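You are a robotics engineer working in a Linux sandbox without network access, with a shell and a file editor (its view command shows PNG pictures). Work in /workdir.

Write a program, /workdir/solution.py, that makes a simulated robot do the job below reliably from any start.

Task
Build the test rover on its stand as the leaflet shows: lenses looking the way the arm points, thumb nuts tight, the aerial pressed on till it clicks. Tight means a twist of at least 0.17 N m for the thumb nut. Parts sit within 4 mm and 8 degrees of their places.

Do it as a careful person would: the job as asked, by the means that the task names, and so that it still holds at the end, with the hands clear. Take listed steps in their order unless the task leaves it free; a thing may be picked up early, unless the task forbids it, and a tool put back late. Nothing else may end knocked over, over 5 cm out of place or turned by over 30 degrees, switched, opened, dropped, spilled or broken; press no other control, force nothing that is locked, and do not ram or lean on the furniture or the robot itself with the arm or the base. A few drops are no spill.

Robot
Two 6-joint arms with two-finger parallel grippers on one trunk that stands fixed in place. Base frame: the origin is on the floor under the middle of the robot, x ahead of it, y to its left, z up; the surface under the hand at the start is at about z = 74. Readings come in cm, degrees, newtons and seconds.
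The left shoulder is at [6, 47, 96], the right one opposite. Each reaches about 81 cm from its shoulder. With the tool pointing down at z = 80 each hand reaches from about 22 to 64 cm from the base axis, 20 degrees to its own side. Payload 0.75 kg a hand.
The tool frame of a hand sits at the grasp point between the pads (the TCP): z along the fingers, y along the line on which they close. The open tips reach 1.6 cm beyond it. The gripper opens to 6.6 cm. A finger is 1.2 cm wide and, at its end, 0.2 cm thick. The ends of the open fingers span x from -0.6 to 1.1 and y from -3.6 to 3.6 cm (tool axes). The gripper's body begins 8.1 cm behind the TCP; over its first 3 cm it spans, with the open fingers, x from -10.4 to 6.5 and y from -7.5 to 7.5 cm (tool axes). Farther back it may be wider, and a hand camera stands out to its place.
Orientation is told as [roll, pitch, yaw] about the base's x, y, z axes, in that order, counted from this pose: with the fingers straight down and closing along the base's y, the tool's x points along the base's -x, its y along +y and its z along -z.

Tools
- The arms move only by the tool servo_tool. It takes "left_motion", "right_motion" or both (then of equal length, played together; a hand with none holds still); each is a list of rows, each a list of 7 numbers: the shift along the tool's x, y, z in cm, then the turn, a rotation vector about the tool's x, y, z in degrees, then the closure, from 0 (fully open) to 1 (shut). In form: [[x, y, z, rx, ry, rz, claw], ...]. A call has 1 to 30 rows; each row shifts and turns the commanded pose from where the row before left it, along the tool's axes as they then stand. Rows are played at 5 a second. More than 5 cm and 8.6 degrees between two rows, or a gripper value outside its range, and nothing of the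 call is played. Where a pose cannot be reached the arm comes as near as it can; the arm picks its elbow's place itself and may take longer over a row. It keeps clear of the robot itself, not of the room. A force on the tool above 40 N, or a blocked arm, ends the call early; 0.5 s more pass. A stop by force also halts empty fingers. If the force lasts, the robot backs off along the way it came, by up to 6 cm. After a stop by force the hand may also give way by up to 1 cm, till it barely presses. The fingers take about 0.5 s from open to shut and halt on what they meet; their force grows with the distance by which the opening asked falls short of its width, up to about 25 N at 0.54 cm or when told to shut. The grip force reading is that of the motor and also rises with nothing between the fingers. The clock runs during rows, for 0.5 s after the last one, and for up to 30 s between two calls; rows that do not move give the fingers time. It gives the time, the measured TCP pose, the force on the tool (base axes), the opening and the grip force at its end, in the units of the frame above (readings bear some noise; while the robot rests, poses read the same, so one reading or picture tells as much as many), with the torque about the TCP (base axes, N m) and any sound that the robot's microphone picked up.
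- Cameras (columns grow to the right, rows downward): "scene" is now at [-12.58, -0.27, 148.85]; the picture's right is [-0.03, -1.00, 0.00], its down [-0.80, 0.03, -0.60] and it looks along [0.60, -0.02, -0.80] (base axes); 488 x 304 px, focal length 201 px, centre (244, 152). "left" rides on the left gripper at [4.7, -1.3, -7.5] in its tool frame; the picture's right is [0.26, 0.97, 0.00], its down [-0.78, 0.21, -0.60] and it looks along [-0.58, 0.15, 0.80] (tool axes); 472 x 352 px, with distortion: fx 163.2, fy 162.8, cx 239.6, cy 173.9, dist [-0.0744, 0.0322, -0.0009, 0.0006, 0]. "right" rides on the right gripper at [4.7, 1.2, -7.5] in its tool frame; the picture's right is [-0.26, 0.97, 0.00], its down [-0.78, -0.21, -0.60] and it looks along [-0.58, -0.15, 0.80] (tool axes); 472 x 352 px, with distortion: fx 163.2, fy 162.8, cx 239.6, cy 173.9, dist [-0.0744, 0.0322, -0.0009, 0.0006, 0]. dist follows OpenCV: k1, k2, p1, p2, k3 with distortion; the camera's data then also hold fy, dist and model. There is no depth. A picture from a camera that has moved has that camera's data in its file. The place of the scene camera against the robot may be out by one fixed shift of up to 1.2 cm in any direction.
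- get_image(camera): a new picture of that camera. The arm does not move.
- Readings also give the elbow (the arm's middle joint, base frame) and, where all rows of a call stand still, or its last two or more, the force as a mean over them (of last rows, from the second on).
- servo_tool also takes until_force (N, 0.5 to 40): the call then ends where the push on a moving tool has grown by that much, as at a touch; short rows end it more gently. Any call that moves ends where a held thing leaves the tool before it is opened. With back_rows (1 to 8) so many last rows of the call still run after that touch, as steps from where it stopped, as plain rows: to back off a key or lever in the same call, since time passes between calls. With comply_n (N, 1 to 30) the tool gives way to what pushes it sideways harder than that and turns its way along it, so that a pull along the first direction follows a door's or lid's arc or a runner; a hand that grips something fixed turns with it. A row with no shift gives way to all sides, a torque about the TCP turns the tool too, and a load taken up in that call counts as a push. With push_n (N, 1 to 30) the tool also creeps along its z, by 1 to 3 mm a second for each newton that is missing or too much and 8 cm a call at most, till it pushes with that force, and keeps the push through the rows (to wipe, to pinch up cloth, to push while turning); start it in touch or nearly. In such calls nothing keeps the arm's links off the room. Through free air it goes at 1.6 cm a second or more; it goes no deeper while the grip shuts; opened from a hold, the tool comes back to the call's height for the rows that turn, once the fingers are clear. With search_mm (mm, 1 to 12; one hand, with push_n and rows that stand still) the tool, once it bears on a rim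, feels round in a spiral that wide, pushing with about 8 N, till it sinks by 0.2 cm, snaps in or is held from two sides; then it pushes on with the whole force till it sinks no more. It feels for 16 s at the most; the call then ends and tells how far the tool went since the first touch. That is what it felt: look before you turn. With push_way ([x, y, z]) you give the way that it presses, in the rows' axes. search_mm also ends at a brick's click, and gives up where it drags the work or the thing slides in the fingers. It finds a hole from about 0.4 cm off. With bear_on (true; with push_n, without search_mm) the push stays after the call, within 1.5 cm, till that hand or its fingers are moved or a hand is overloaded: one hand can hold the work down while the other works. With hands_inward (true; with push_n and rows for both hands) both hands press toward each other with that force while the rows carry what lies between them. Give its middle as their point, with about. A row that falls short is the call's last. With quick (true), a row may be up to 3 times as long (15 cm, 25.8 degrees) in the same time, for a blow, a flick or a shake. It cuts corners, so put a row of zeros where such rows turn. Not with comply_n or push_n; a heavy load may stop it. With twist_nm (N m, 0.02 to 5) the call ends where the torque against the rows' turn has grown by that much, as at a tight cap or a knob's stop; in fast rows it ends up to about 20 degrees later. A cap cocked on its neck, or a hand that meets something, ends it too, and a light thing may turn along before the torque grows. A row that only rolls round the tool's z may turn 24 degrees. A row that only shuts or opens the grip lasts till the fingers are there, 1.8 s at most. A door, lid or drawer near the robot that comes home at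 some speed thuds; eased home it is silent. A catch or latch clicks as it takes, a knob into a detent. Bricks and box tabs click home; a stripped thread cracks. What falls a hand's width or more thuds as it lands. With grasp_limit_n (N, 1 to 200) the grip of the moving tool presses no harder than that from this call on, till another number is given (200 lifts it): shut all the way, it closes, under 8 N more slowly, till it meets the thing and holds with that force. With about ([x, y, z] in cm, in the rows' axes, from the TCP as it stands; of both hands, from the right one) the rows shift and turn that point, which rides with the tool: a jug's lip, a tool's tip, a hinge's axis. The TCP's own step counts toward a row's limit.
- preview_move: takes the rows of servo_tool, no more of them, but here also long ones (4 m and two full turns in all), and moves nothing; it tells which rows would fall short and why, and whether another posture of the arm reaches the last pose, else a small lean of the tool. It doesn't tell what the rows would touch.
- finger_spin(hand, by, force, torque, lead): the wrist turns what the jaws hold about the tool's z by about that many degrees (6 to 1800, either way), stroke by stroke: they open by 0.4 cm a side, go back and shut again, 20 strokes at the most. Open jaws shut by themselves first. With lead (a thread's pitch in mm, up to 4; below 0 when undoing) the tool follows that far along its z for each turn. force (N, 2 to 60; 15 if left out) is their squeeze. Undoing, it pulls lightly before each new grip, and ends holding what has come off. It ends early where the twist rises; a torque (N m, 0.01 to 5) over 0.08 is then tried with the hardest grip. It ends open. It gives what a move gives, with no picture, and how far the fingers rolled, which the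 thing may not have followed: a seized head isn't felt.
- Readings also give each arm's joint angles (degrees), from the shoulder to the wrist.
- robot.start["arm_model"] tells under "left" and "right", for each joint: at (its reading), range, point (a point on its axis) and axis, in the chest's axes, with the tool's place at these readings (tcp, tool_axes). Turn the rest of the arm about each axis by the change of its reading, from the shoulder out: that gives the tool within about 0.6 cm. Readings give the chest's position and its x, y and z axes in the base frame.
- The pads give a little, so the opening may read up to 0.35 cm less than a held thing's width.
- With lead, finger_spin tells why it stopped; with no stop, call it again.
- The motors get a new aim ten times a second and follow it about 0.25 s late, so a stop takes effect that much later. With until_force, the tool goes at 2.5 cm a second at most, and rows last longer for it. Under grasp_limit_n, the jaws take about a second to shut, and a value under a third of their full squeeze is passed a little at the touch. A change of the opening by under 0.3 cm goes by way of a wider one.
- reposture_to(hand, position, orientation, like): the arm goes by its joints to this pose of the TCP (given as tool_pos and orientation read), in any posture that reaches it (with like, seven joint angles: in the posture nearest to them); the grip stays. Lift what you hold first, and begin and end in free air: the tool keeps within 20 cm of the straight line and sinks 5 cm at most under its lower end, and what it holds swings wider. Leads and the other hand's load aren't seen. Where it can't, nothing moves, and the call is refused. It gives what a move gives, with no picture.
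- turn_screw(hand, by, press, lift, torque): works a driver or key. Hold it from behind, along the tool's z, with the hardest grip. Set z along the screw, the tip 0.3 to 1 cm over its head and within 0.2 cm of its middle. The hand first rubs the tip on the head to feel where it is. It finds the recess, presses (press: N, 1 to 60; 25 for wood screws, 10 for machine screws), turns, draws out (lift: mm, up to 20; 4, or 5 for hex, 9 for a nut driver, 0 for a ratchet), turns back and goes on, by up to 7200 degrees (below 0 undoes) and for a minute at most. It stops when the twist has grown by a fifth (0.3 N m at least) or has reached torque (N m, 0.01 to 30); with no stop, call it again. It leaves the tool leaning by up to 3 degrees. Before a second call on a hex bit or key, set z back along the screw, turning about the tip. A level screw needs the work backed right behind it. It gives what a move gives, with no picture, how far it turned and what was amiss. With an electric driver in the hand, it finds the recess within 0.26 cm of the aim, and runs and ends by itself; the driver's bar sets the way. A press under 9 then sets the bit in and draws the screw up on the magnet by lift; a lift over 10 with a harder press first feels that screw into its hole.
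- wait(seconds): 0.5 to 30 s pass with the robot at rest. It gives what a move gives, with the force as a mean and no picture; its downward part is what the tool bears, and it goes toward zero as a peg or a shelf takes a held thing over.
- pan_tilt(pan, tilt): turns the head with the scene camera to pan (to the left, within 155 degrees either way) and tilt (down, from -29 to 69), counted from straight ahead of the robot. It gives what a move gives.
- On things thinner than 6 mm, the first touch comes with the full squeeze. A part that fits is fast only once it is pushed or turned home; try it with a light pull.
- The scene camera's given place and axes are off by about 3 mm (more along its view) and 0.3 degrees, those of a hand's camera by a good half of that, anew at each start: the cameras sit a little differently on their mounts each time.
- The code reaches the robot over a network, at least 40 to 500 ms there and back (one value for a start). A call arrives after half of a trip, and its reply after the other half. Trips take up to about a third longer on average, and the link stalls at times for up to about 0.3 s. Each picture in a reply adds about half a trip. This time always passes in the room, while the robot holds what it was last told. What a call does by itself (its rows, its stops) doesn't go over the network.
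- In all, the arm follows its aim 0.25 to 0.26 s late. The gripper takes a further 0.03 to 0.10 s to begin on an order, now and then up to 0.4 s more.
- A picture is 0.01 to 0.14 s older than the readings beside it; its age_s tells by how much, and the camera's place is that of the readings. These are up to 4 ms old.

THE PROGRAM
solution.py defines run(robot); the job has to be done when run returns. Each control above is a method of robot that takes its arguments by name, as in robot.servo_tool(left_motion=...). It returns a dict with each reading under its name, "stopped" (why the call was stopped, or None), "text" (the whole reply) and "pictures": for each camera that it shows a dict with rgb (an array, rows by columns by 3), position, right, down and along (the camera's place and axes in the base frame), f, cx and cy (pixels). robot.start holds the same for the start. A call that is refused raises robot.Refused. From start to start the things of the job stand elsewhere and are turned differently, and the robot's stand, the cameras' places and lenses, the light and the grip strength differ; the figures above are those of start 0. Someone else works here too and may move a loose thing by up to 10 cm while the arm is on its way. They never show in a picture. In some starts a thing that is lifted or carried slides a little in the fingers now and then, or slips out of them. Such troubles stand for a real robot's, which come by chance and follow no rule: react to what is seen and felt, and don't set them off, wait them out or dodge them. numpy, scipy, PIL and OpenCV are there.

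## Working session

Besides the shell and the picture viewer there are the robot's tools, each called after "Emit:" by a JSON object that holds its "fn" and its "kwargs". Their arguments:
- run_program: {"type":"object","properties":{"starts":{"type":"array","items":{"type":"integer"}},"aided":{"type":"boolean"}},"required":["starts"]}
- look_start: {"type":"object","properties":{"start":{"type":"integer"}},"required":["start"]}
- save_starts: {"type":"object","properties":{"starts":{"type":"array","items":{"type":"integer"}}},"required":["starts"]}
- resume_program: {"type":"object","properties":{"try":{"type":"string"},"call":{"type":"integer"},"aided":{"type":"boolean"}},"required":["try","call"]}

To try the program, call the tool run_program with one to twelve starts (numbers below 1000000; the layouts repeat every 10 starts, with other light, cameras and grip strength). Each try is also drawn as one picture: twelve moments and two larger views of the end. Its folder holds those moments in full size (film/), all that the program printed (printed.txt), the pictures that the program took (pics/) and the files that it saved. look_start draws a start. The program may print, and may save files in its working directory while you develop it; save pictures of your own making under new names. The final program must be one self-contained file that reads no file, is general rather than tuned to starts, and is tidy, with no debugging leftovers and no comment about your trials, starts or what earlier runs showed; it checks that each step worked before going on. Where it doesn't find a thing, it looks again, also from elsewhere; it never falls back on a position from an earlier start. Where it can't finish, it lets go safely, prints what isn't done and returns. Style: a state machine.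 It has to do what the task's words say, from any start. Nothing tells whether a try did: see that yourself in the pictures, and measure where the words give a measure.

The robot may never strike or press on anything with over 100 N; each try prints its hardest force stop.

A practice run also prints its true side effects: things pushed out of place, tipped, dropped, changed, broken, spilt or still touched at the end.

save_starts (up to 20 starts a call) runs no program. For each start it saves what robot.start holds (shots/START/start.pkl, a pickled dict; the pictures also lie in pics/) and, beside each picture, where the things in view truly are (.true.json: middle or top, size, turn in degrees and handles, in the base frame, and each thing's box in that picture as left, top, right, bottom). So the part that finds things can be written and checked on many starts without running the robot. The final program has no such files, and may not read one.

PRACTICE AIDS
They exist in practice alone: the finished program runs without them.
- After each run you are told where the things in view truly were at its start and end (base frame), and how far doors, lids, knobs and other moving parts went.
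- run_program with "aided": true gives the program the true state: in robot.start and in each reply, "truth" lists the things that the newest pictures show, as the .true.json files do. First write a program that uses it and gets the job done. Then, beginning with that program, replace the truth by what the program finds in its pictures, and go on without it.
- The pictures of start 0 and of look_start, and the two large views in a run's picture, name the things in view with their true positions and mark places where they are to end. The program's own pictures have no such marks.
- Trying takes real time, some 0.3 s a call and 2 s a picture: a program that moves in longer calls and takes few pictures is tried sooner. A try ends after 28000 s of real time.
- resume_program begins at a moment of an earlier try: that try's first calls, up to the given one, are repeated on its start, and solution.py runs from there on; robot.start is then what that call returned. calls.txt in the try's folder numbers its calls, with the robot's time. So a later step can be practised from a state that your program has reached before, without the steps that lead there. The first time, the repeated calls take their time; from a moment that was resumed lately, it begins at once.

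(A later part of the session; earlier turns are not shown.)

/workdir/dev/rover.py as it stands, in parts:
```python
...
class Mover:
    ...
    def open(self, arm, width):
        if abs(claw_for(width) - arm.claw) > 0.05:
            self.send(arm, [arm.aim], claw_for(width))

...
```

Emit:
{"fn": "run_program", "kwargs": {"starts": [218,219,220,221,222,223,224,225,226,227]}}

```text
start 218: the program ran to its end; ended at 2455 s after 1917 calls; force stops 0; side effects: none; picture: runs/049_start218/film.png
truly, at the start (base frame, cm): rover chassis middle [37.0, 30.0, 78.1], turned -90.0 degrees; wheel leg middle [40.5, 9.3, 79.8], turned 2.0 degrees; wheel leg middle [51.8, 30.7, 80.4], turned -90.0 degrees; wheel leg middle [51.8, 22.7, 80.4], turned -90.0 degrees; wheel leg middle [47.5, 45.4, 79.8], turned 8.0 degrees; wheel leg middle [58.2, 30.7, 80.4], turned 90.0 degrees; wheel leg middle [58.2, 22.7, 80.4], turned 90.0 degrees; rover battery middle [39.5, -9.2, 76.5], turned -80.0 degrees; rover computer middle [29.6, -21.3, 76.5], turned 17.0 degrees; rover deck middle [55.5, -35.3, 76.3], turned -90.0 degrees; solar wing middle [42.3, -25.8, 76.7], turned -90.0 degrees; solar wing middle [42.3, -40.3, 76.7], turned -90.0 degrees; camera mast middle [34.0, 14.7, 80.8], turned -90.0 degrees; camera head middle [31.5, 4.0, 76.7], turned 54.0 degrees; dish aerial middle [40.5, 0.5, 77.3], turned 89.0 degrees; coring arm middle [26.1, -30.1, 74.9], turned -55.0 degrees
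truly, at the end (base frame, cm): rover chassis middle [50.3, -2.3, 82.6], turned -90.0 degrees; wheel leg middle [58.2, -9.4, 80.5], turned 90.0 degrees; wheel leg middle [42.5, 6.2, 80.5], turned -90.0 degrees; wheel leg middle [42.5, -1.6, 80.5], turned -90.0 degrees; wheel leg middle [42.5, -9.4, 80.5], turned -90.0 degrees; wheel leg middle [58.2, 6.2, 80.5], turned 90.0 degrees; rover deck middle [50.4, -1.6, 85.3], turned -90.0 degrees; solar wing middle [41.9, -1.6, 85.8], turned -90.0 degrees; solar wing middle [58.8, -1.5, 85.8], turned 90.0 degrees; camera mast middle [47.4, -6.3, 90.2], turned 0.0 degrees; camera head middle [47.4, -6.7, 96.5], turned -90.0 degrees; dish aerial middle [53.3, 3.0, 86.7], turned 62.0 degrees; coring arm middle [50.4, -15.4, 83.2], turned 0.0 degrees; thumb nut middle [50.3, 7.0, 85.3], turned 134.0 degrees; thumb nut middle [50.4, -10.2, 85.3], turned -13.0 degrees; whip aerial middle [46.9, 2.9, 88.4], turned 30.0 degrees
328 s, chassis: fitted
437 s, wheel leg: fitted
462 s, wheel leg: fit failed, stopped in row 9 (left hand): the held thing left the tool; the commanded pose is now the measured one
530 s, wheel leg: fit failed, it has turned in the fingers
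615 s, wheel leg: fitted
657 s, wheel leg: fit failed, it has turned in the fingers
749 s, wheel leg: fitted
801 s, wheel leg: fitted
830 s, wheel leg: pick failed, stopped in row 8 (left hand): the held thing left the tool; the commanded pose is now the measured one
915 s, wheel leg: fitted
968 s, wheel leg: fitted
1020 s, computer: fitted
1073 s, battery: fitted
1141 s, coring arm: fitted
1201 s, deck: fitted
1275 s, thumb nut: fitted
1583 s, thumb nut: holds 0.17 N m
1646 s, thumb nut: fitted
1883 s, thumb nut: tighten failed, the nut does not get tight
1948 s, thumb nut: tighten failed, the nut does not get tight
2028 s, thumb nut: holds 0.13 N m, but may not be tight
2080 s, solar wing: fitted
2171 s, solar wing: fitted
2248 s, red aerial: fitted
2305 s, mast: fitted
2365 s, dish: fitted
2441 s, camera head: fitted

start 219: the program ran to its end; ended at 2005 s after 1510 calls; force stops 0; side effects: none; picture: runs/049_start219/film.png
truly, at the start (base frame, cm): rover chassis middle [39.8, 28.6, 78.1], turned -110.0 degrees; wheel leg middle [56.8, 33.7, 80.4], turned -90.0 degrees; wheel leg middle [56.8, 25.7, 80.4], turned -90.0 degrees; wheel leg middle [56.8, 17.7, 80.4], turned -90.0 degrees; wheel leg middle [63.2, 33.7, 80.4], turned 90.0 degrees; wheel leg middle [63.2, 25.7, 80.4], turned 90.0 degrees; wheel leg middle [55.9, 42.0, 78.8], turned -107.0 degrees; rover battery middle [37.9, -51.1, 76.5], turned -42.0 degrees; rover computer middle [33.2, -34.1, 76.3], turned 19.0 degrees; rover deck middle [60.5, -40.3, 76.3], turned -90.0 degrees; solar wing middle [47.3, -30.8, 76.7], turned -90.0 degrees; solar wing middle [47.3, -45.3, 76.7], turned -90.0 degrees; camera mast middle [39.0, 9.7, 80.8], turned -90.0 degrees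; camera head middle [45.5, -1.2, 76.7], turned -28.0 degrees; dish aerial middle [32.0, 6.6, 76.3], turned -12.0 degrees; coring arm middle [33.9, -17.7, 76.6], turned -13.0 degrees
truly, at the end (base frame, cm): rover chassis middle [55.4, -7.5, 82.6], turned -90.0 degrees; wheel leg middle [63.2, -14.6, 80.5], turned 90.0 degrees; wheel leg middle [47.6, 1.0, 80.5], turned -90.0 degrees; wheel leg middle [47.6, -6.7, 80.5], turned -90.0 degrees; wheel leg middle [63.3, 0.9, 80.5], turned 90.0 degrees; wheel leg middle [63.3, -6.8, 80.5], turned 90.0 degrees; wheel leg middle [47.5, -14.5, 80.5], turned -90.0 degrees; rover deck middle [55.4, -6.9, 85.3], turned -90.0 degrees; solar wing middle [46.9, -6.9, 85.8], turned -90.0 degrees; solar wing middle [63.8, -6.9, 85.8], turned 90.0 degrees; camera mast middle [52.4, -11.6, 90.2], turned 0.0 degrees; camera head middle [52.4, -12.0, 96.5], turned -88.0 degrees; dish aerial middle [58.4, -2.4, 86.7], turned -50.0 degrees; coring arm middle [55.4, -20.6, 83.2], turned 0.0 degrees; thumb nut middle [55.4, -15.4, 85.3], turned 49.0 degrees; whip aerial middle [52.0, -2.4, 88.4], turned 92.0 degrees
181 s, chassis: fitted
261 s, wheel leg: fitted
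348 s, wheel leg: fitted
486 s, wheel leg: fitted
559 s, wheel leg: fitted
605 s, wheel leg: fitted
648 s, wheel leg: fitted
699 s, battery: fitted
747 s, computer: fitted
803 s, coring arm: fitted
854 s, deck: fitted
949 s, thumb nut: fitted
1174 s, thumb nut: holds 0.20 N m
1268 s, thumb nut: fitted
1539 s, thumb nut: holds 0.20 N m
1581 s, solar wing: fit failed, out of reach
1674 s, solar wing: fitted
1725 s, solar wing: fitted
1785 s, dish: fitted
1847 s, mast: fitted
1897 s, red aerial: fitted
1994 s, camera head: fitted

start 220: the program ran to its end; ended at 2648 s after 1728 calls; force stops 0; side effects: none; picture: runs/049_start220/film.png
truly, at the start (base frame, cm): rover chassis middle [41.9, 15.0, 78.1], turned -90.0 degrees; wheel leg middle [66.8, 22.5, 79.9], turned -7.0 degrees; wheel leg middle [56.8, 15.7, 80.4], turned -90.0 degrees; wheel leg middle [50.5, 5.3, 78.9], turned -174.0 degrees; wheel leg middle [53.5, 33.0, 78.8], turned -23.0 degrees; wheel leg middle [63.2, 15.7, 80.4], turned 90.0 degrees; wheel leg middle [63.2, 7.7, 80.4], turned 90.0 degrees; rover battery middle [44.5, -26.9, 76.5], turned -56.0 degrees; rover computer middle [38.3, -52.0, 76.5], turned 82.0 degrees; rover deck middle [60.5, -50.3, 76.3], turned -90.0 degrees; solar wing middle [47.3, -40.8, 76.7], turned -90.0 degrees; solar wing middle [47.3, -55.3, 76.7], turned -90.0 degrees; camera mast middle [39.0, -0.3, 80.8], turned -90.0 degrees; camera head middle [34.1, -10.0, 76.7], turned 167.0 degrees; dish aerial middle [32.3, -20.4, 76.3], turned -112.0 degrees; coring arm middle [35.8, -32.2, 75.9], turned 116.0 degrees
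truly, at the end (base frame, cm): rover chassis middle [55.3, -17.5, 82.6], turned -91.0 degrees; wheel leg middle [47.4, -24.5, 80.5], turned -91.0 degrees; wheel leg middle [47.5, -9.0, 80.5], turned -91.0 degrees; wheel leg middle [63.1, -24.7, 80.5], turned 89.0 degrees; wheel leg middle [47.5, -16.8, 80.5], turned -91.0 degrees; wheel leg middle [63.2, -16.9, 80.5], turned 89.0 degrees; wheel leg middle [63.2, -9.1, 80.5], turned 89.0 degrees; rover deck middle [55.2, -16.9, 85.3], turned -91.0 degrees; solar wing middle [46.8, -16.8, 85.8], turned -91.0 degrees; solar wing middle [63.7, -17.0, 85.8], turned 89.0 degrees; camera mast middle [52.2, -21.5, 90.2], turned -1.0 degrees; camera head middle [52.1, -21.9, 96.5], turned -90.0 degrees; dish aerial middle [58.3, -12.5, 86.7], turned -3.0 degrees; coring arm middle [55.2, -30.6, 83.2], turned -1.0 degrees; thumb nut middle [55.2, -25.4, 85.3], turned -71.0 degrees; thumb nut middle [55.4, -8.2, 85.3], turned 143.0 degrees
544 s, chassis: fitted
607 s, wheel leg: fitted
707 s, wheel leg: fitted
902 s, wheel leg: fitted
1038 s, wheel leg: fitted
1219 s, wheel leg: fitted
1279 s, wheel leg: fitted
1351 s, computer: fitted
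1408 s, battery: fitted
1522 s, coring arm: fitted
1595 s, deck: fitted
1667 s, thumb nut: fitted
1924 s, thumb nut: holds 0.21 N m
1993 s, thumb nut: fitted
2207 s, thumb nut: holds 0.20 N m
2261 s, solar wing: fitted
2325 s, solar wing: fitted
2388 s, dish: fitted
2464 s, red aerial: fitted
2529 s, mast: fitted
2637 s, camera head: fitted

start 221: the program ran to its end; ended at 2014 s after 1507 calls; force stops 0; side effects: none; picture: runs/049_start221/film.png
truly, at the start (base frame, cm): rover chassis middle [42.0, 35.0, 78.1], turned -90.0 degrees; wheel leg middle [56.8, 43.7, 80.4], turned -90.0 degrees; wheel leg middle [56.8, 35.7, 80.4], turned -90.0 degrees; wheel leg middle [58.4, 19.6, 79.8], turned -154.0 degrees; wheel leg middle [63.2, 43.7, 80.4], turned 90.0 degrees; wheel leg middle [63.2, 35.7, 80.4], turned 90.0 degrees; wheel leg middle [63.2, 27.7, 80.4], turned 90.0 degrees; rover battery middle [34.1, -34.8, 76.5], turned 20.0 degrees; rover computer middle [38.5, -25.3, 76.5], turned -90.0 degrees; rover deck middle [60.5, -30.3, 76.3], turned -90.0 degrees; solar wing middle [47.3, -20.8, 76.7], turned -90.0 degrees; solar wing middle [47.3, -35.3, 76.7], turned -90.0 degrees; camera mast middle [39.0, 19.7, 80.8], turned -90.0 degrees; camera head middle [45.6, 17.0, 76.7], turned -88.0 degrees; dish aerial middle [43.7, -1.5, 77.3], turned -88.0 degrees; coring arm middle [32.4, 15.9, 75.0], turned 61.0 degrees
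truly, at the end (base frame, cm): rover chassis middle [55.4, 2.6, 82.6], turned -90.0 degrees; wheel leg middle [47.6, -4.5, 80.5], turned -90.0 degrees; wheel leg middle [47.6, 3.3, 80.5], turned -90.0 degrees; wheel leg middle [63.3, -4.4, 80.5], turned 90.0 degrees; wheel leg middle [47.5, 11.1, 80.5], turned -90.0 degrees; wheel leg middle [63.2, 11.2, 80.5], turned 90.0 degrees; rover deck middle [55.4, 3.4, 85.3], turned -89.0 degrees; solar wing middle [47.0, 3.3, 85.8], turned -89.0 degrees; solar wing middle [63.8, 3.5, 85.8], turned 91.0 degrees; camera mast middle [52.5, -1.3, 90.2], turned -179.0 degrees; camera head middle [52.5, -1.7, 96.5], turned -91.0 degrees; dish aerial middle [58.3, 7.9, 86.7], turned -167.0 degrees; coring arm middle [55.5, -10.4, 83.2], turned 0.0 degrees; thumb nut middle [55.4, 11.9, 85.3], turned 82.0 degrees; thumb nut middle [55.5, -5.3, 85.3], turned 176.0 degrees; whip aerial middle [51.9, 7.9, 88.4], turned 33.0 degrees
306 s, chassis: fitted
370 s, wheel leg: fitted
421 s, wheel leg: fitted
482 s, wheel leg: fitted
542 s, wheel leg: fitted
606 s, wheel leg: fitted
656 s, wheel leg: fitted
743 s, battery: fitted
805 s, computer: fitted
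915 s, coring arm: fitted
1018 s, deck: fitted
1083 s, thumb nut: fitted
1321 s, thumb nut: holds 0.20 N m
1386 s, thumb nut: fitted
1597 s, thumb nut: holds 0.20 N m
1717 s, solar wing: fitted
1763 s, solar wing: fitted
1826 s, red aerial: fitted
1840 s, dish: pick failed, the part is not where it was
1892 s, mast: fitted
1955 s, dish: fitted
2002 s, camera head: fitted

start 222: the program ran to its end; ended at 2776 s after 2102 calls; force stops 0; side effects: none; picture: runs/049_start222/film.png
truly, at the start (base frame, cm): rover chassis middle [40.4, 28.7, 78.1], turned -132.0 degrees; wheel leg middle [57.8, 41.3, 78.8], turned -177.0 degrees; wheel leg middle [47.7, 11.2, 79.8], turned 93.0 degrees; wheel leg middle [63.0, 9.2, 79.8], turned 167.0 degrees; wheel leg middle [63.2, 33.7, 80.4], turned 90.0 degrees; wheel leg middle [63.2, 25.7, 80.4], turned 90.0 degrees; wheel leg middle [63.2, 17.7, 80.4], turned 90.0 degrees; rover battery middle [36.6, -49.5, 76.5], turned -150.0 degrees; rover computer middle [44.0, -20.1, 76.5], turned -179.0 degrees; rover deck middle [60.5, -40.3, 76.3], turned -90.0 degrees; solar wing middle [47.3, -30.8, 76.7], turned -90.0 degrees; solar wing middle [47.3, -45.3, 76.7], turned -90.0 degrees; camera mast middle [39.0, 9.7, 80.8], turned -90.0 degrees; camera head middle [45.1, -7.4, 76.7], turned 87.0 degrees; dish aerial middle [34.8, -7.0, 77.3], turned 42.0 degrees; coring arm middle [35.7, -26.6, 75.9], turned -31.0 degrees
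truly, at the end (base frame, cm): rover chassis middle [54.9, -6.9, 82.6], turned -88.0 degrees; wheel leg middle [47.1, -6.4, 80.5], turned -88.0 degrees; wheel leg middle [63.0, -13.7, 80.5], turned 92.0 degrees; wheel leg middle [46.8, 1.3, 80.5], turned -88.0 degrees; wheel leg middle [62.5, 1.8, 80.5], turned 92.0 degrees; wheel leg middle [62.8, -5.9, 80.5], turned 92.0 degrees; wheel leg middle [47.3, -14.2, 80.5], turned -88.0 degrees; rover deck middle [54.9, -6.1, 85.3], turned -88.0 degrees; solar wing middle [46.4, -6.4, 85.8], turned -88.0 degrees; solar wing middle [63.3, -5.8, 85.8], turned 92.0 degrees; camera mast middle [52.0, -10.9, 90.2], turned -88.0 degrees; camera head middle [52.1, -11.3, 96.5], turned -87.0 degrees; dish aerial middle [57.7, -1.5, 86.7], turned 145.0 degrees; coring arm middle [55.3, -19.9, 83.2], turned 2.0 degrees; thumb nut middle [54.6, 2.4, 85.3], turned 79.0 degrees; thumb nut middle [55.2, -14.8, 85.3], turned 165.0 degrees
196 s, camera head: pick failed, the part is not where it was
508 s, chassis: fitted
607 s, wheel leg: fitted
775 s, wheel leg: fitted
987 s, wheel leg: fit failed, it does not go in
1023 s, wheel leg: fitted
1086 s, wheel leg: fitted
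1200 s, wheel leg: fitted
1261 s, wheel leg: fitted
1313 s, battery: fitted
1378 s, computer: fitted
1467 s, coring arm: fitted
1527 s, deck: fitted
1594 s, thumb nut: fitted
2076 s, thumb nut: holds 0.17 N m
2136 s, thumb nut: fitted
2356 s, thumb nut: holds 0.20 N m
2454 s, solar wing: fitted
2500 s, solar wing: fitted
2558 s, dish: fitted
2617 s, red aerial: fitted
2692 s, mast: fitted
2753 s, camera head: check failed, it does not sit

start 223: the program ran to its end; ended at 2046 s after 1536 calls; force stops 0; side effects: none; picture: runs/049_start223/film.png
truly, at the start (base frame, cm): rover chassis middle [37.0, 30.0, 78.1], turned -90.0 degrees; wheel leg middle [49.7, 41.4, 79.8], turned 169.0 degrees; wheel leg middle [51.8, 30.7, 80.4], turned -90.0 degrees; wheel leg middle [48.0, 14.5, 77.4], turned -100.0 degrees; wheel leg middle [58.2, 38.7, 80.4], turned 90.0 degrees; wheel leg middle [58.2, 30.7, 80.4], turned 90.0 degrees; wheel leg middle [58.2, 22.7, 80.4], turned 90.0 degrees; rover battery middle [31.3, -43.4, 76.5], turned 147.0 degrees; rover computer middle [39.8, -12.0, 76.5], turned -129.0 degrees; rover deck middle [55.5, -35.3, 76.3], turned -90.0 degrees; solar wing middle [42.3, -25.8, 76.7], turned -90.0 degrees; solar wing middle [42.3, -40.3, 76.7], turned -90.0 degrees; camera mast middle [34.0, 14.7, 80.8], turned -90.0 degrees; camera head middle [38.5, 1.8, 76.7], turned 54.0 degrees; dish aerial middle [39.3, 14.6, 77.3], turned -12.0 degrees; coring arm middle [30.1, -13.3, 75.9], turned -46.0 degrees
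truly, at the end (base frame, cm): rover chassis middle [50.4, -2.5, 82.6], turned -91.0 degrees; wheel leg middle [42.4, -9.4, 80.5], turned -91.0 degrees; wheel leg middle [42.6, -1.7, 80.5], turned -91.0 degrees; wheel leg middle [58.2, -9.7, 80.5], turned 89.0 degrees; wheel leg middle [58.3, -1.9, 80.5], turned 89.0 degrees; wheel leg middle [42.7, 6.1, 80.5], turned -91.0 degrees; wheel leg middle [58.4, 5.9, 80.5], turned 89.0 degrees; rover deck middle [50.4, -1.7, 85.3], turned -91.0 degrees; solar wing middle [42.0, -1.6, 85.8], turned -91.0 degrees; solar wing middle [58.9, -1.9, 85.8], turned 89.0 degrees; camera mast middle [47.4, -6.3, 90.2], turned -1.0 degrees; camera head middle [47.3, -6.7, 96.5], turned -91.0 degrees; dish aerial middle [53.5, 2.8, 86.7], turned 54.0 degrees; coring arm middle [50.2, -15.5, 83.2], turned -1.0 degrees; thumb nut middle [50.3, -10.4, 85.3], turned 152.0 degrees; thumb nut middle [50.6, 6.8, 85.3], turned -79.0 degrees
311 s, chassis: fitted
404 s, wheel leg: fitted
459 s, wheel leg: fitted
521 s, wheel leg: fit failed, it has turned in the fingers
609 s, wheel leg: fitted
648 s, wheel leg: fit failed, it has turned in the fingers
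681 s, wheel leg: fitted
736 s, wheel leg: fitted
797 s, wheel leg: fitted
853 s, battery: fitted
902 s, computer: fitted
960 s, coring arm: fitted
992 s, deck: fit failed, stopped in row 8 (right hand): the held thing left the tool; the commanded pose is now the measured one
1052 s, deck: fitted
1124 s, thumb nut: fitted
1377 s, thumb nut: holds 0.17 N m
1436 s, thumb nut: fitted
1661 s, thumb nut: holds 0.17 N m
1709 s, solar wing: fitted
1750 s, solar wing: fitted
1803 s, dish: fitted
1873 s, red aerial: fitted
1934 s, mast: fitted
1955 s, camera head: pick failed, it has turned in the fingers
1970 s, camera head: set_down failed, stopped (right hand): the held thing left the tool; the commanded pose is now the measured one
2034 s, camera head: fitted

start 224: the program ran to its end; ended at 2201 s after 1506 calls; force stops 0; side effects: none; picture: runs/049_start224/film.png
truly, at the start (base frame, cm): rover chassis middle [44.9, 9.4, 78.1], turned -85.0 degrees; wheel leg middle [56.8, 13.7, 80.4], turned -90.0 degrees; wheel leg middle [56.8, 5.7, 80.4], turned -90.0 degrees; wheel leg middle [56.8, -2.3, 80.4], turned -90.0 degrees; wheel leg middle [57.2, 22.0, 78.8], turned -93.0 degrees; wheel leg middle [63.2, 5.7, 80.4], turned 90.0 degrees; wheel leg middle [63.2, -2.3, 80.4], turned 90.0 degrees; rover battery middle [36.0, -62.0, 76.5], turned 19.0 degrees; rover computer middle [44.8, -25.7, 76.5], turned 4.0 degrees; rover deck middle [60.5, -60.3, 76.3], turned -90.0 degrees; solar wing middle [46.9, -56.7, 76.4], turned -112.0 degrees; solar wing middle [38.1, -74.3, 75.2], turned -88.0 degrees; camera mast middle [39.0, -10.3, 80.8], turned -90.0 degrees; camera head middle [45.6, -18.5, 76.7], turned 145.0 degrees; dish aerial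 middle [33.0, -39.2, 76.3], turned -4.0 degrees; coring arm middle [47.2, -38.9, 75.9], turned 153.0 degrees
truly, at the end (base frame, cm): rover chassis middle [55.6, -27.4, 82.6], turned -91.0 degrees; wheel leg middle [63.6, -19.1, 80.5], turned 89.0 degrees; wheel leg middle [47.8, -26.6, 80.5], turned -91.0 degrees; wheel leg middle [47.8, -18.9, 80.5], turned -91.0 degrees; wheel leg middle [47.7, -34.5, 80.5], turned -91.0 degrees; wheel leg middle [63.4, -34.6, 80.5], turned 89.0 degrees; rover deck middle [55.6, -26.7, 85.3], turned -90.0 degrees; solar wing middle [47.2, -26.7, 85.8], turned -90.0 degrees; solar wing middle [64.0, -26.8, 85.8], turned 90.0 degrees; camera mast middle [52.6, -31.4, 90.2], turned -90.0 degrees; camera head middle [52.6, -31.8, 96.5], turned -89.0 degrees; dish aerial middle [58.7, -22.2, 86.7], turned 163.0 degrees; coring arm middle [55.5, -40.5, 83.2], turned -1.0 degrees; thumb nut middle [55.7, -18.2, 85.3], turned -108.0 degrees; thumb nut middle [55.5, -35.4, 85.3], turned -92.0 degrees; whip aerial middle [52.2, -22.2, 88.4], turned 0.0 degrees
347 s, chassis: fitted
369 s, wheel leg: pick failed, the part is not where it was
399 s, wheel leg: pick failed, it has turned in the fingers
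461 s, wheel leg: fitted
552 s, wheel leg: fitted
725 s, wheel leg: fitted
774 s, wheel leg: fitted
848 s, wheel leg: fitted
902 s, wheel leg: fitted
959 s, battery: fitted
1015 s, computer: fitted
1105 s, coring arm: fitted
1170 s, deck: fitted
1220 s, thumb nut: fitted
1476 s, thumb nut: holds 0.18 N m
1539 s, thumb nut: fitted
1799 s, thumb nut: holds 0.18 N m
1868 s, solar wing: fitted
1923 s, solar wing: fitted
1984 s, dish: fitted
2045 s, red aerial: fitted
2087 s, mast: fitted
2190 s, camera head: fitted

start 225: the program ran to its end; ended at 2055 s after 1512 calls; force stops 0; side effects: none; picture: runs/049_start225/film.png
truly, at the start (base frame, cm): rover chassis middle [42.0, 15.0, 78.1], turned -90.0 degrees; wheel leg middle [56.8, 23.7, 80.4], turned -90.0 degrees; wheel leg middle [53.8, 12.6, 80.4], turned 133.0 degrees; wheel leg middle [45.2, -7.2, 79.8], turned -92.0 degrees; wheel leg middle [49.4, 31.5, 78.8], turned 97.0 degrees; wheel leg middle [65.0, 24.2, 80.4], turned -5.0 degrees; wheel leg middle [63.2, 7.7, 80.4], turned 90.0 degrees; rover battery middle [34.8, -60.1, 76.5], turned -112.0 degrees; rover computer middle [56.4, -33.4, 76.5], turned 115.0 degrees; rover deck middle [60.5, -50.3, 76.3], turned -90.0 degrees; solar wing middle [47.3, -40.8, 76.7], turned -90.0 degrees; solar wing middle [46.9, -56.0, 76.7], turned 84.0 degrees; camera mast middle [39.0, -0.3, 80.8], turned -90.0 degrees; camera head middle [36.4, -10.5, 76.7], turned -143.0 degrees; dish aerial middle [44.7, -23.2, 77.3], turned 87.0 degrees; coring arm middle [38.7, -35.0, 75.9], turned -107.0 degrees
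truly, at the end (base frame, cm): rover chassis middle [55.3, -17.5, 82.6], turned -90.0 degrees; wheel leg middle [47.5, -16.9, 80.5], turned -90.0 degrees; wheel leg middle [63.2, -24.6, 80.5], turned 90.0 degrees; wheel leg middle [47.5, -24.6, 80.5], turned -90.0 degrees; wheel leg middle [47.4, -9.1, 80.5], turned -90.0 degrees; wheel leg middle [63.2, -16.8, 80.5], turned 90.0 degrees; wheel leg middle [63.1, -9.0, 80.5], turned 90.0 degrees; rover deck middle [55.3, -16.9, 85.3], turned -90.0 degrees; solar wing middle [63.7, -16.8, 85.8], turned 90.0 degrees; solar wing middle [46.8, -16.9, 85.8], turned -90.0 degrees; camera mast middle [52.3, -21.6, 90.2], turned 0.0 degrees; camera head middle [52.3, -21.9, 96.5], turned -90.0 degrees; dish aerial middle [58.2, -12.4, 86.7], turned -31.0 degrees; coring arm middle [55.4, -30.6, 83.2], turned 0.0 degrees; thumb nut middle [55.3, -8.2, 85.3], turned -166.0 degrees; thumb nut middle [55.4, -25.4, 85.3], turned 36.0 degrees
338 s, chassis: fitted
427 s, wheel leg: fitted
485 s, wheel leg: fitted
558 s, wheel leg: fitted
735 s, wheel leg: fitted
867 s, wheel leg: fitted
925 s, wheel leg: fitted
981 s, battery: fitted
1039 s, computer: fitted
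1122 s, coring arm: fitted
1182 s, deck: fitted
1253 s, thumb nut: fitted
1477 s, thumb nut: holds 0.21 N m
1534 s, thumb nut: fitted
1712 s, thumb nut: holds 0.20 N m
1771 s, solar wing: fitted
1822 s, solar wing: fitted
1871 s, red aerial: fitted
1926 s, mast: fitted
1983 s, dish: fitted
2045 s, camera head: fitted

start 226: the program ran to its end; ended at 3036 s after 1838 calls; force stops 9, the hardest at 44 N; side effects: none; picture: runs/049_start226/film.png
truly, at the start (base frame, cm): rover chassis middle [34.5, 33.9, 78.1], turned 73.0 degrees; wheel leg middle [52.1, 47.6, 78.8], turned 10.0 degrees; wheel leg middle [49.1, 37.5, 80.4], turned 109.0 degrees; wheel leg middle [47.5, 13.0, 77.8], turned -99.0 degrees; wheel leg middle [58.2, 38.7, 80.4], turned 90.0 degrees; wheel leg middle [58.2, 30.7, 80.4], turned 90.0 degrees; wheel leg middle [58.2, 22.7, 80.4], turned 90.0 degrees; rover battery middle [51.4, -20.2, 76.5], turned -16.0 degrees; rover computer middle [30.9, -49.4, 76.1], turned -83.0 degrees; rover deck middle [55.5, -35.3, 76.3], turned -90.0 degrees; solar wing middle [42.3, -25.8, 76.7], turned -90.0 degrees; solar wing middle [42.3, -40.3, 76.7], turned -90.0 degrees; camera mast middle [34.0, 14.7, 80.8], turned -90.0 degrees; camera head middle [36.8, 9.2, 76.7], turned 119.0 degrees; dish aerial middle [39.7, -15.9, 77.3], turned 177.0 degrees; coring arm middle [29.5, -32.7, 75.9], turned 23.0 degrees
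truly, at the end (base frame, cm): rover chassis middle [50.5, -2.4, 82.6], turned -90.0 degrees; wheel leg middle [42.6, -9.4, 80.5], turned -90.0 degrees; wheel leg middle [42.6, -1.6, 80.5], turned -90.0 degrees; wheel leg middle [58.3, -9.5, 80.5], turned 90.0 degrees; wheel leg middle [58.3, -1.7, 80.5], turned 90.0 degrees; wheel leg middle [42.7, 6.1, 80.5], turned -90.0 degrees; wheel leg middle [58.4, 6.1, 80.5], turned 90.0 degrees; rover deck middle [50.4, -1.8, 85.3], turned -90.0 degrees; solar wing middle [42.0, -1.8, 85.8], turned -90.0 degrees; solar wing middle [58.9, -1.8, 85.8], turned 90.0 degrees; camera mast middle [47.4, -6.5, 90.2], turned 89.0 degrees; camera head middle [47.5, -6.9, 96.5], turned -90.0 degrees; dish aerial middle [53.4, 2.7, 86.7], turned 148.0 degrees; coring arm middle [50.4, -15.5, 83.2], turned 0.0 degrees; thumb nut middle [50.4, -10.3, 85.3], turned 1.0 degrees; thumb nut middle [50.5, 6.9, 85.3], turned 177.0 degrees
hand): the force on the tool passed its limit at 43 N (the readings are from after the stop); the commanded pose is now the measured one
670 s, mast: rake failed, stopped (left hand): the force on the tool passed its limit at 44 N (the readings are from after the stop); the commanded pose is now the measured one
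684 s, mast: rake failed, stopped (left hand): the force on the tool passed its limit at 43 N (the readings are from after the stop); the commanded pose is now the measured one
699 s, mast: rake failed, stopped (left hand): the force on the tool passed its limit at 41 N (the readings are from after the stop); the commanded pose is now the measured one
712 s, mast: rake failed, stopped (left hand): the force on the tool passed its limit at 40 N (the readings are from after the stop); the commanded pose is now the measured one
726 s, mast: rake failed, stopped (left hand): the force on the tool passed its limit at 40 N (the readings are from after the stop); the commanded pose is now the measured one
740 s, mast: rake failed, stopped (left hand): the force on the tool passed its limit at 42 N (the readings are from after the stop); the commanded pose is now the measured one
754 s, mast: rake failed, stopped (left hand): the force on the tool passed its limit at 40 N (the readings are from after the stop); the commanded pose is now the measured one
769 s, mast: rake failed, stopped (left hand): the force on the tool passed its limit at 43 N (the readings are from after the stop); the commanded pose is now the measured one
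883 s, chassis: fitted
970 s, wheel leg: fitted
1089 s, wheel leg: fitted
1163 s, wheel leg: fitted
1218 s, wheel leg: fitted
1343 s, wheel leg: fitted
1408 s, wheel leg: fitted
1483 s, battery: fitted
1580 s, computer: fit failed, it has turned in the fingers
1620 s, computer: fitted
1730 s, coring arm: fitted
1798 s, deck: fitted
1828 s, thumb nut: plan failed, no way to bring it there
1858 s, thumb nut: plan failed, no way to bring it there
1928 s, thumb nut: fitted
2167 s, thumb nut: holds 0.20 N m
2187 s, thumb nut: plan failed, no way to bring it there
2204 s, thumb nut: plan failed, no way to bring it there
2224 s, thumb nut: plan failed, no way to bring it there
2252 s, thumb nut: plan failed, no way to bring it there
2343 s, thumb nut: fitted
2574 s, thumb nut: holds 0.20 N m
2658 s, solar wing: fitted
2711 s, solar wing: fitted
2775 s, dish: fitted
2847 s, red aerial: fitted
2925 s, mast: fitted
3020 s, camera head: fitted

start 227: the program ran to its end; ended at 2080 s after 1518 calls; force stops 0; side effects: none; picture: runs/049_start227/film.png
truly, at the start (base frame, cm): rover chassis middle [39.5, 19.6, 78.1], turned -129.0 degrees; wheel leg middle [56.8, 23.7, 80.4], turned -90.0 degrees; wheel leg middle [56.8, 15.7, 80.4], turned -90.0 degrees; wheel leg middle [47.6, -0.3, 79.8], turned 13.0 degrees; wheel leg middle [63.2, 23.7, 80.4], turned 90.0 degrees; wheel leg middle [63.2, 15.7, 80.4], turned 90.0 degrees; wheel leg middle [63.2, 7.7, 80.4], turned 90.0 degrees; rover battery middle [34.0, -64.1, 76.2], turned 79.0 degrees; rover computer middle [37.4, -41.1, 76.5], turned -13.0 degrees; rover deck middle [60.5, -50.3, 76.3], turned -90.0 degrees; solar wing middle [47.3, -40.8, 76.7], turned -90.0 degrees; solar wing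 middle [45.3, -59.5, 76.1], turned 68.0 degrees; camera mast middle [39.0, -0.3, 80.8], turned -90.0 degrees; camera head middle [35.8, -7.6, 76.7], turned 64.0 degrees; dish aerial middle [33.3, -17.3, 76.3], turned 40.0 degrees; coring arm middle [42.6, -20.7, 75.9], turned 95.0 degrees
truly, at the end (base frame, cm): rover chassis middle [55.6, -17.4, 82.6], turned -91.0 degrees; wheel leg middle [47.7, -16.6, 80.5], turned -91.0 degrees; wheel leg middle [47.8, -8.9, 80.5], turned -91.0 degrees; wheel leg middle [47.7, -24.4, 80.5], turned -91.0 degrees; wheel leg middle [63.4, -16.8, 80.5], turned 89.0 degrees; wheel leg middle [63.5, -9.0, 80.5], turned 89.0 degrees; wheel leg middle [63.4, -24.6, 80.5], turned 89.0 degrees; rover deck middle [55.6, -16.6, 85.3], turned -91.0 degrees; solar wing middle [47.2, -16.5, 85.8], turned -91.0 degrees; solar wing middle [64.0, -16.7, 85.8], turned 89.0 degrees; camera mast middle [52.5, -21.3, 90.2], turned -1.0 degrees; camera head middle [52.5, -21.6, 96.5], turned -91.0 degrees; dish aerial middle [58.7, -12.2, 86.7], turned 157.0 degrees; coring arm middle [55.5, -30.5, 83.2], turned -1.0 degrees; thumb nut middle [55.5, -25.3, 85.3], turned -9.0 degrees; thumb nut middle [55.7, -8.1, 85.3], turned 66.0 degrees
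265 s, chassis: fitted
343 s, wheel leg: fitted
502 s, wheel leg: fitted
707 s, wheel leg: fitted
780 s, wheel leg: fitted
849 s, wheel leg: fitted
919 s, wheel leg: fitted
969 s, battery: fitted
1030 s, computer: fitted
1093 s, coring arm: fitted
1154 s, deck: fitted
1217 s, thumb nut: fitted
1448 s, thumb nut: holds 0.20 N m
1511 s, thumb nut: fitted
1716 s, thumb nut: holds 0.20 N m
1780 s, solar wing: fitted
1830 s, solar wing: fitted
1890 s, dish: fitted
1947 s, red aerial: fitted
2015 s, mast: fitted
2069 s, camera head: fitted
```

```bash
cd /workdir; head -5 runs/049_start226/printed.txt | cut -c1-200; awk '$2>575 && $2<690' runs/049_start226/calls.txt | tr '\n' ';'; echo; cat > tmp/sheet.py <<'E'
import glob,sys
from PIL import Image,ImageDraw
run=sys.argv[1]; fs=sorted(glob.glob(f'runs/{run}/pics/*.png'),key=lambda f:int(f.split('/')[-1].split('_')[0]))[3:]
ts=[float(l.split()[1]) for l in open(f'runs/{run}/calls.txt') if 'get_image' in l]
sel=[min(range(len(ts)),key=lambda i:abs(ts[i]-float(t))) for t in sys.argv[3:]] if '-' not in sys.argv[3] else [i for i in range(len(ts)) if float(sys.argv[3].split('-')[0])<=ts[i]<=float(sys.argv[3].split('-')[1])][:12]
W=Image.new('RGB',(472*3,352*((len(sel)+2)//3)))
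for k,i in enumerate(sel):
    im=Image.open(fs[i]).convert('RGB'); ImageDraw.Draw(im).text((5,335),f'{i} {ts[i]} '+fs[i].split('/')[-1],fill=(255,255,0)); W.paste(im,(472*(k%3),352*(k//3)))
W.save(sys.argv[2])
E
python3 tmp/sheet.py 049_start226 tmp/m226.png 612-668; python3 tmp/sheet.py 049_start222 tmp/m222.png 2735-2780
```

```text
651 s, mast: rake failed, stopped (left hand): the force on the tool passed its limit at 43 N (the readings are from after the stop); the commanded pose is now the measured one
670 s, mast: rake failed, stopped (left hand): the force on the tool passed its limit at 44 N (the readings are from after the stop); the commanded pose is now the measured one
684 s, mast: rake failed, stopped (left hand): the force on the tool passed its limit at 43 N (the readings are from after the stop); the commanded pose is now the measured one
699 s, mast: rake failed, stopped (left hand): the force on the tool passed its limit at 41 N (the readings are from after the stop); the commanded pose is now the measured one
712 s, mast: rake failed, stopped (left hand): the force on the tool passed its limit at 40 N (the readings are from after the stop); the commanded pose is now the measured one
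332 580.9 s servo_tool;333 581.1 s get_image;334 581.8 s get_image;335 583.1 s reposture_to;336 584.1 s reposture_to;337 585.1 s reposture_to;338 586.2 s reposture_to;339 587.2 s reposture_to;340 588.3 s reposture_to;341 589.4 s reposture_to;342 589.6 s get_image;343 590.2 s get_image;344 591.5 s reposture_to;345 592.5 s reposture_to;346 593.6 s reposture_to;347 594.6 s reposture_to;348 595.8 s reposture_to;349 596.0 s get_image;350 596.6 s get_image;351 597.9 s reposture_to;352 601.3 s servo_tool;353 602.5 s servo_tool;354 604.5 s servo_tool;355 605.0 s get_image;356 612.3 s servo_tool;357 613.5 s servo_tool;358 620.3 s servo_tool;359 622.1 s servo_tool;360 622.5 s get_image;361 623.8 s reposture_to;362 624.8 s reposture_to;363 625.1 s get_image;364 626.5 s reposture_to;365 627.5 s reposture_to;366 628.5 s reposture_to;367 630.9 s servo_tool;368 631.9 s reposture_to;369 632.9 s reposture_to;370 634.0 s reposture_to;371 635.6 s servo_tool;372 635.9 s get_image;373 641.7 s servo_tool;374 642.1 s get_image;375 644.6 s servo_tool;376 644.9 s get_image;377 647.5 s servo_tool;378 648.5 s reposture_to;379 649.6 s reposture_to;380 650.7 s reposture_to;381 652.8 s servo_tool;382 653.0 s get_image;383 655.1 s reposture_to;384 661.5 s servo_tool;385 661.8 s get_image;386 664.1 s servo_tool;387 664.4 s get_image;388 666.6 s servo_tool;389 667.6 s reposture_to;390 668.7 s reposture_to;391 670.0 s reposture_to;392 672.0 s servo_tool;393 672.3 s get_image;394 674.7 s reposture_to;395 676.1 s servo_tool;396 676.4 s get_image;397 678.7 s servo_tool;398 679.0 s get_image;399 681.2 s servo_tool;400 682.2 s reposture_to;401 683.2 s reposture_to;402 684.4 s reposture_to;403 686.5 s servo_tool;404 686.7 s get_image;405 689.1 s reposture_to;
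```

View /workdir/tmp/m226.png

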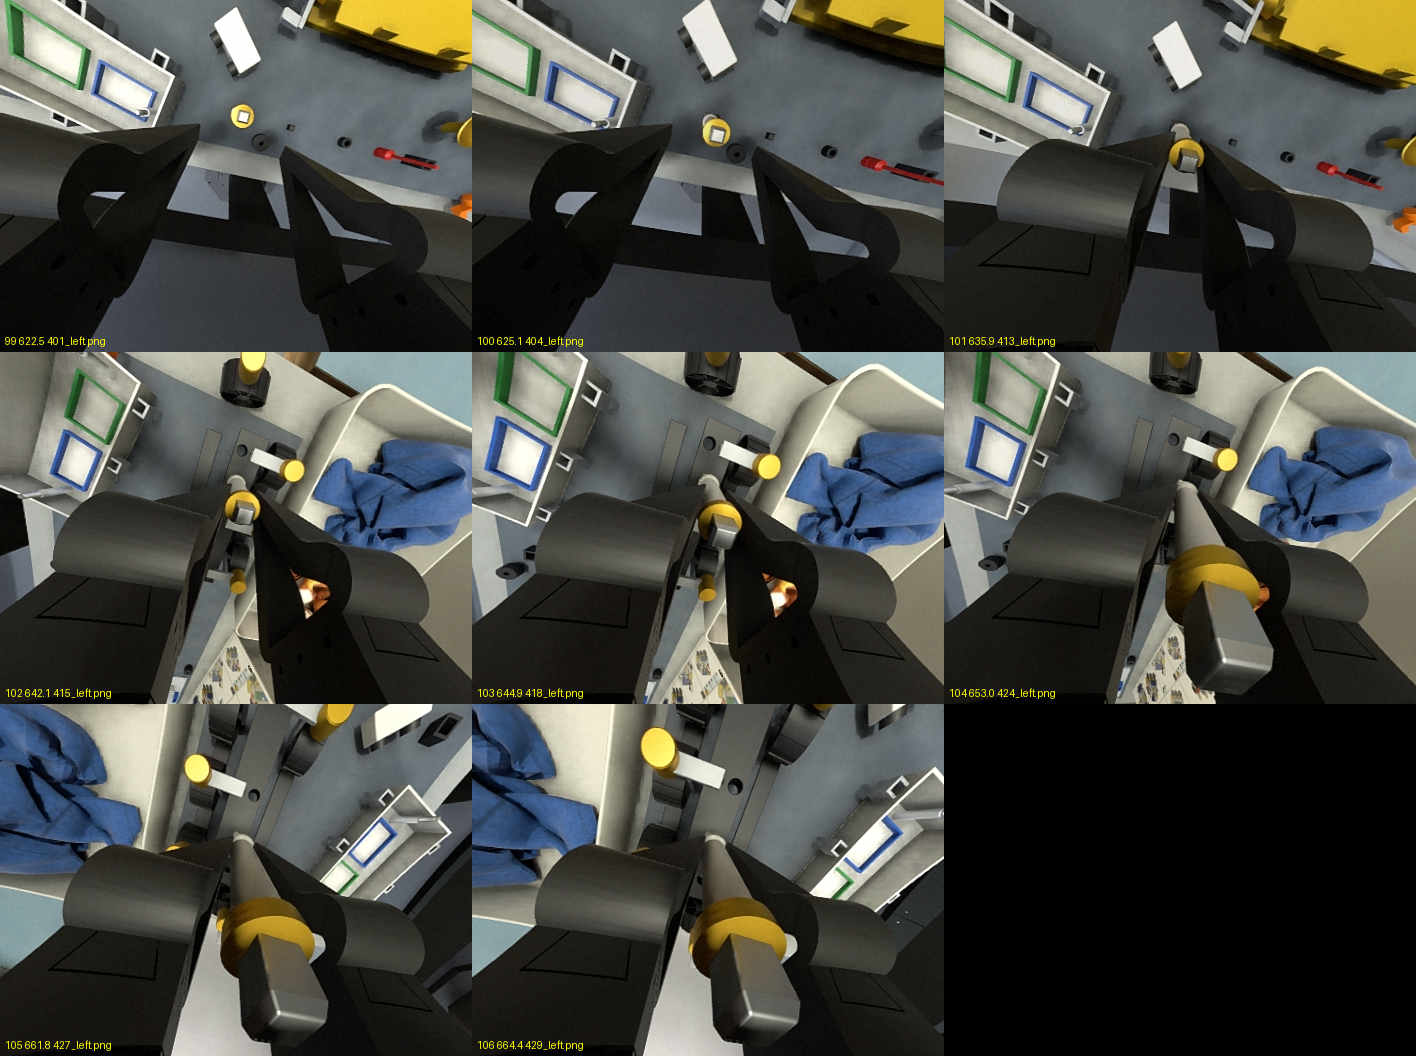

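View /workdir/tmp/m222.png

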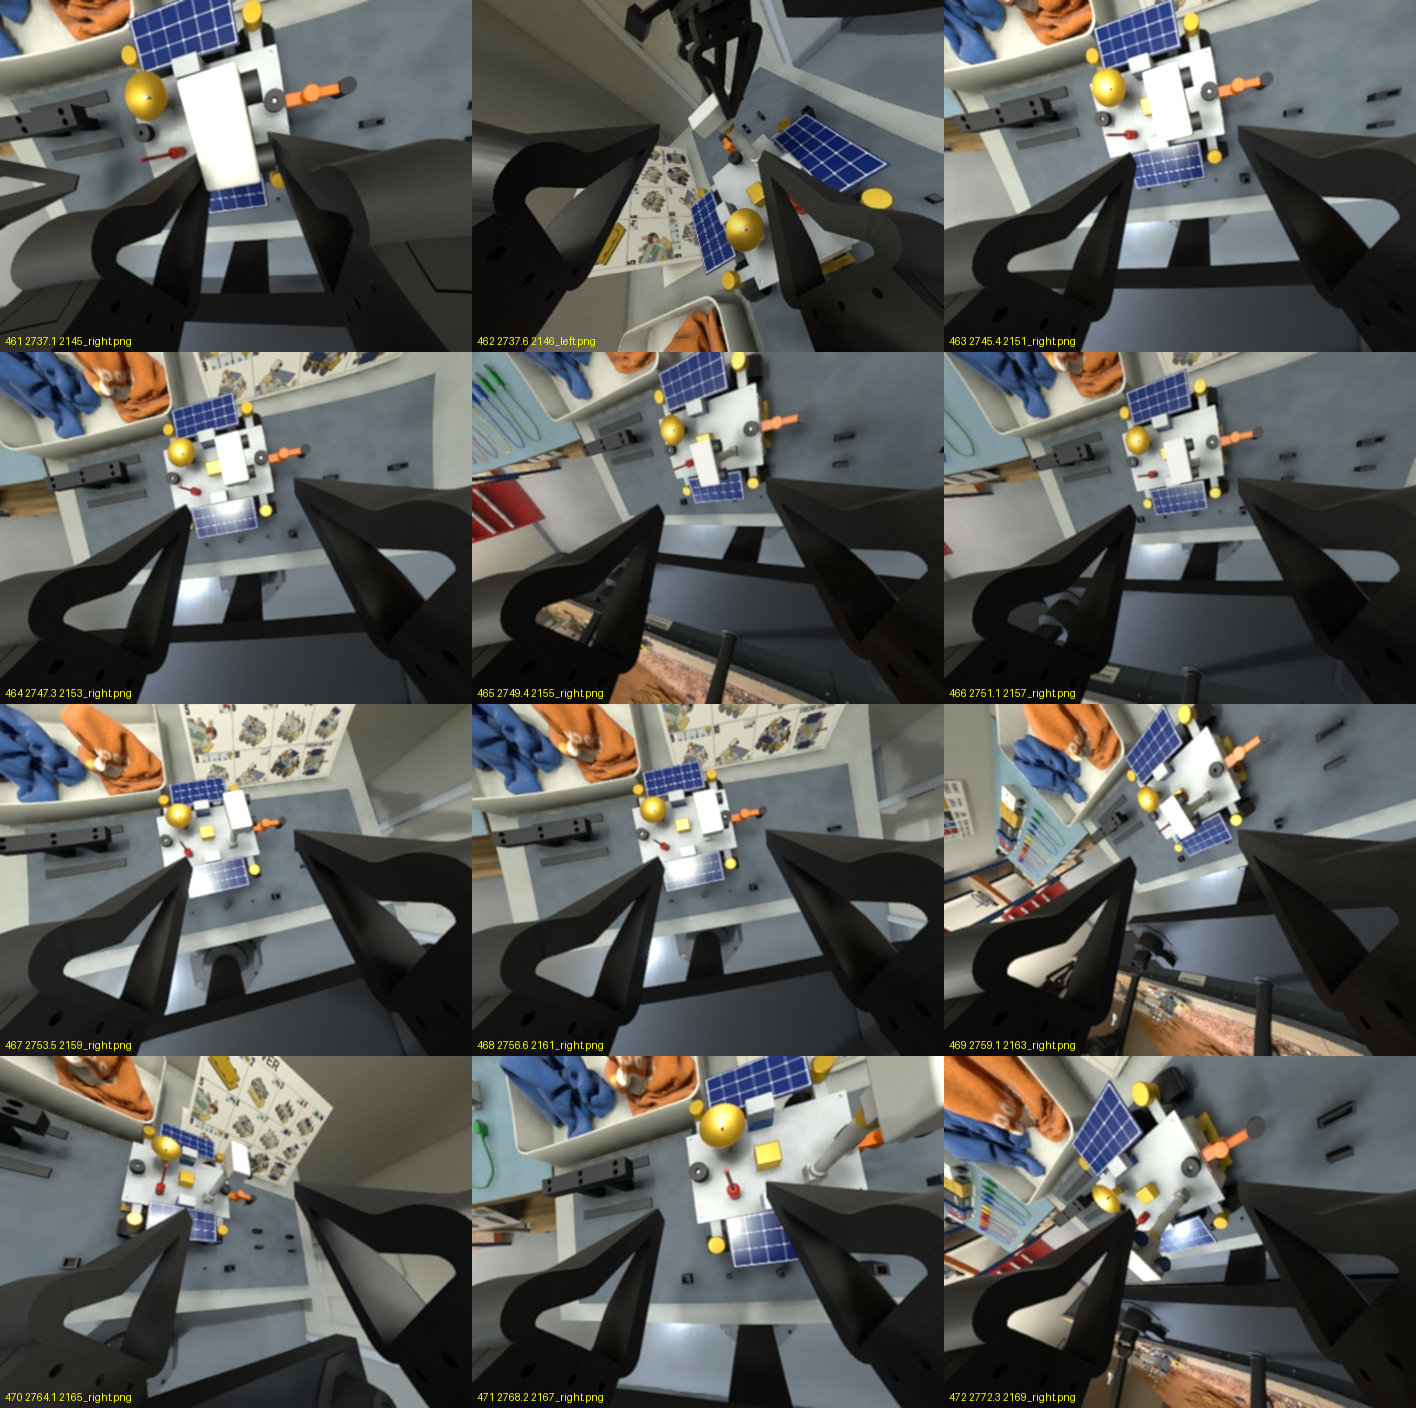

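```bash
cd /workdir; grep get_image runs/049_start226/calls.txt | awk '$2>380 && $2<600 || $2>1795 && $2<1900 || $2>2165 && $2<2300 {printf "%s ",$2}'; python3 tmp/sheet.py 049_start226 tmp/m226.png 505-578; python3 tmp/sheet.py 049_start226 tmp/m226b.png 1808 1815 1827 1845 1857 1875 2176 2186 2203 2223 2251 2275
```

```text
383.6 394.2 397.0 405.4 414.1 419.5 422.2 435.2 442.5 447.1 454.8 460.4 465.7 479.6 482.3 494.7 499.6 502.0 515.2 517.5 523.4 525.7 538.8 541.2 549.4 556.9 571.1 581.1 581.8 589.6 590.2 596.0 596.6 1797.8 1812.6 1814.5 1822.4 1828.5 1838.7 1842.9 1847.6 1858.5 1866.8 1870.0 1878.4 1881.2 1889.0 1896.5 2167.4 2176.0 2177.9 2182.2 2187.3 2193.6 2195.6 2204.2 2210.6 2212.7 2224.6 2234.2 2237.1 2244.2 2251.9 2268.0 2277.4 2290.9 2293.9 
```

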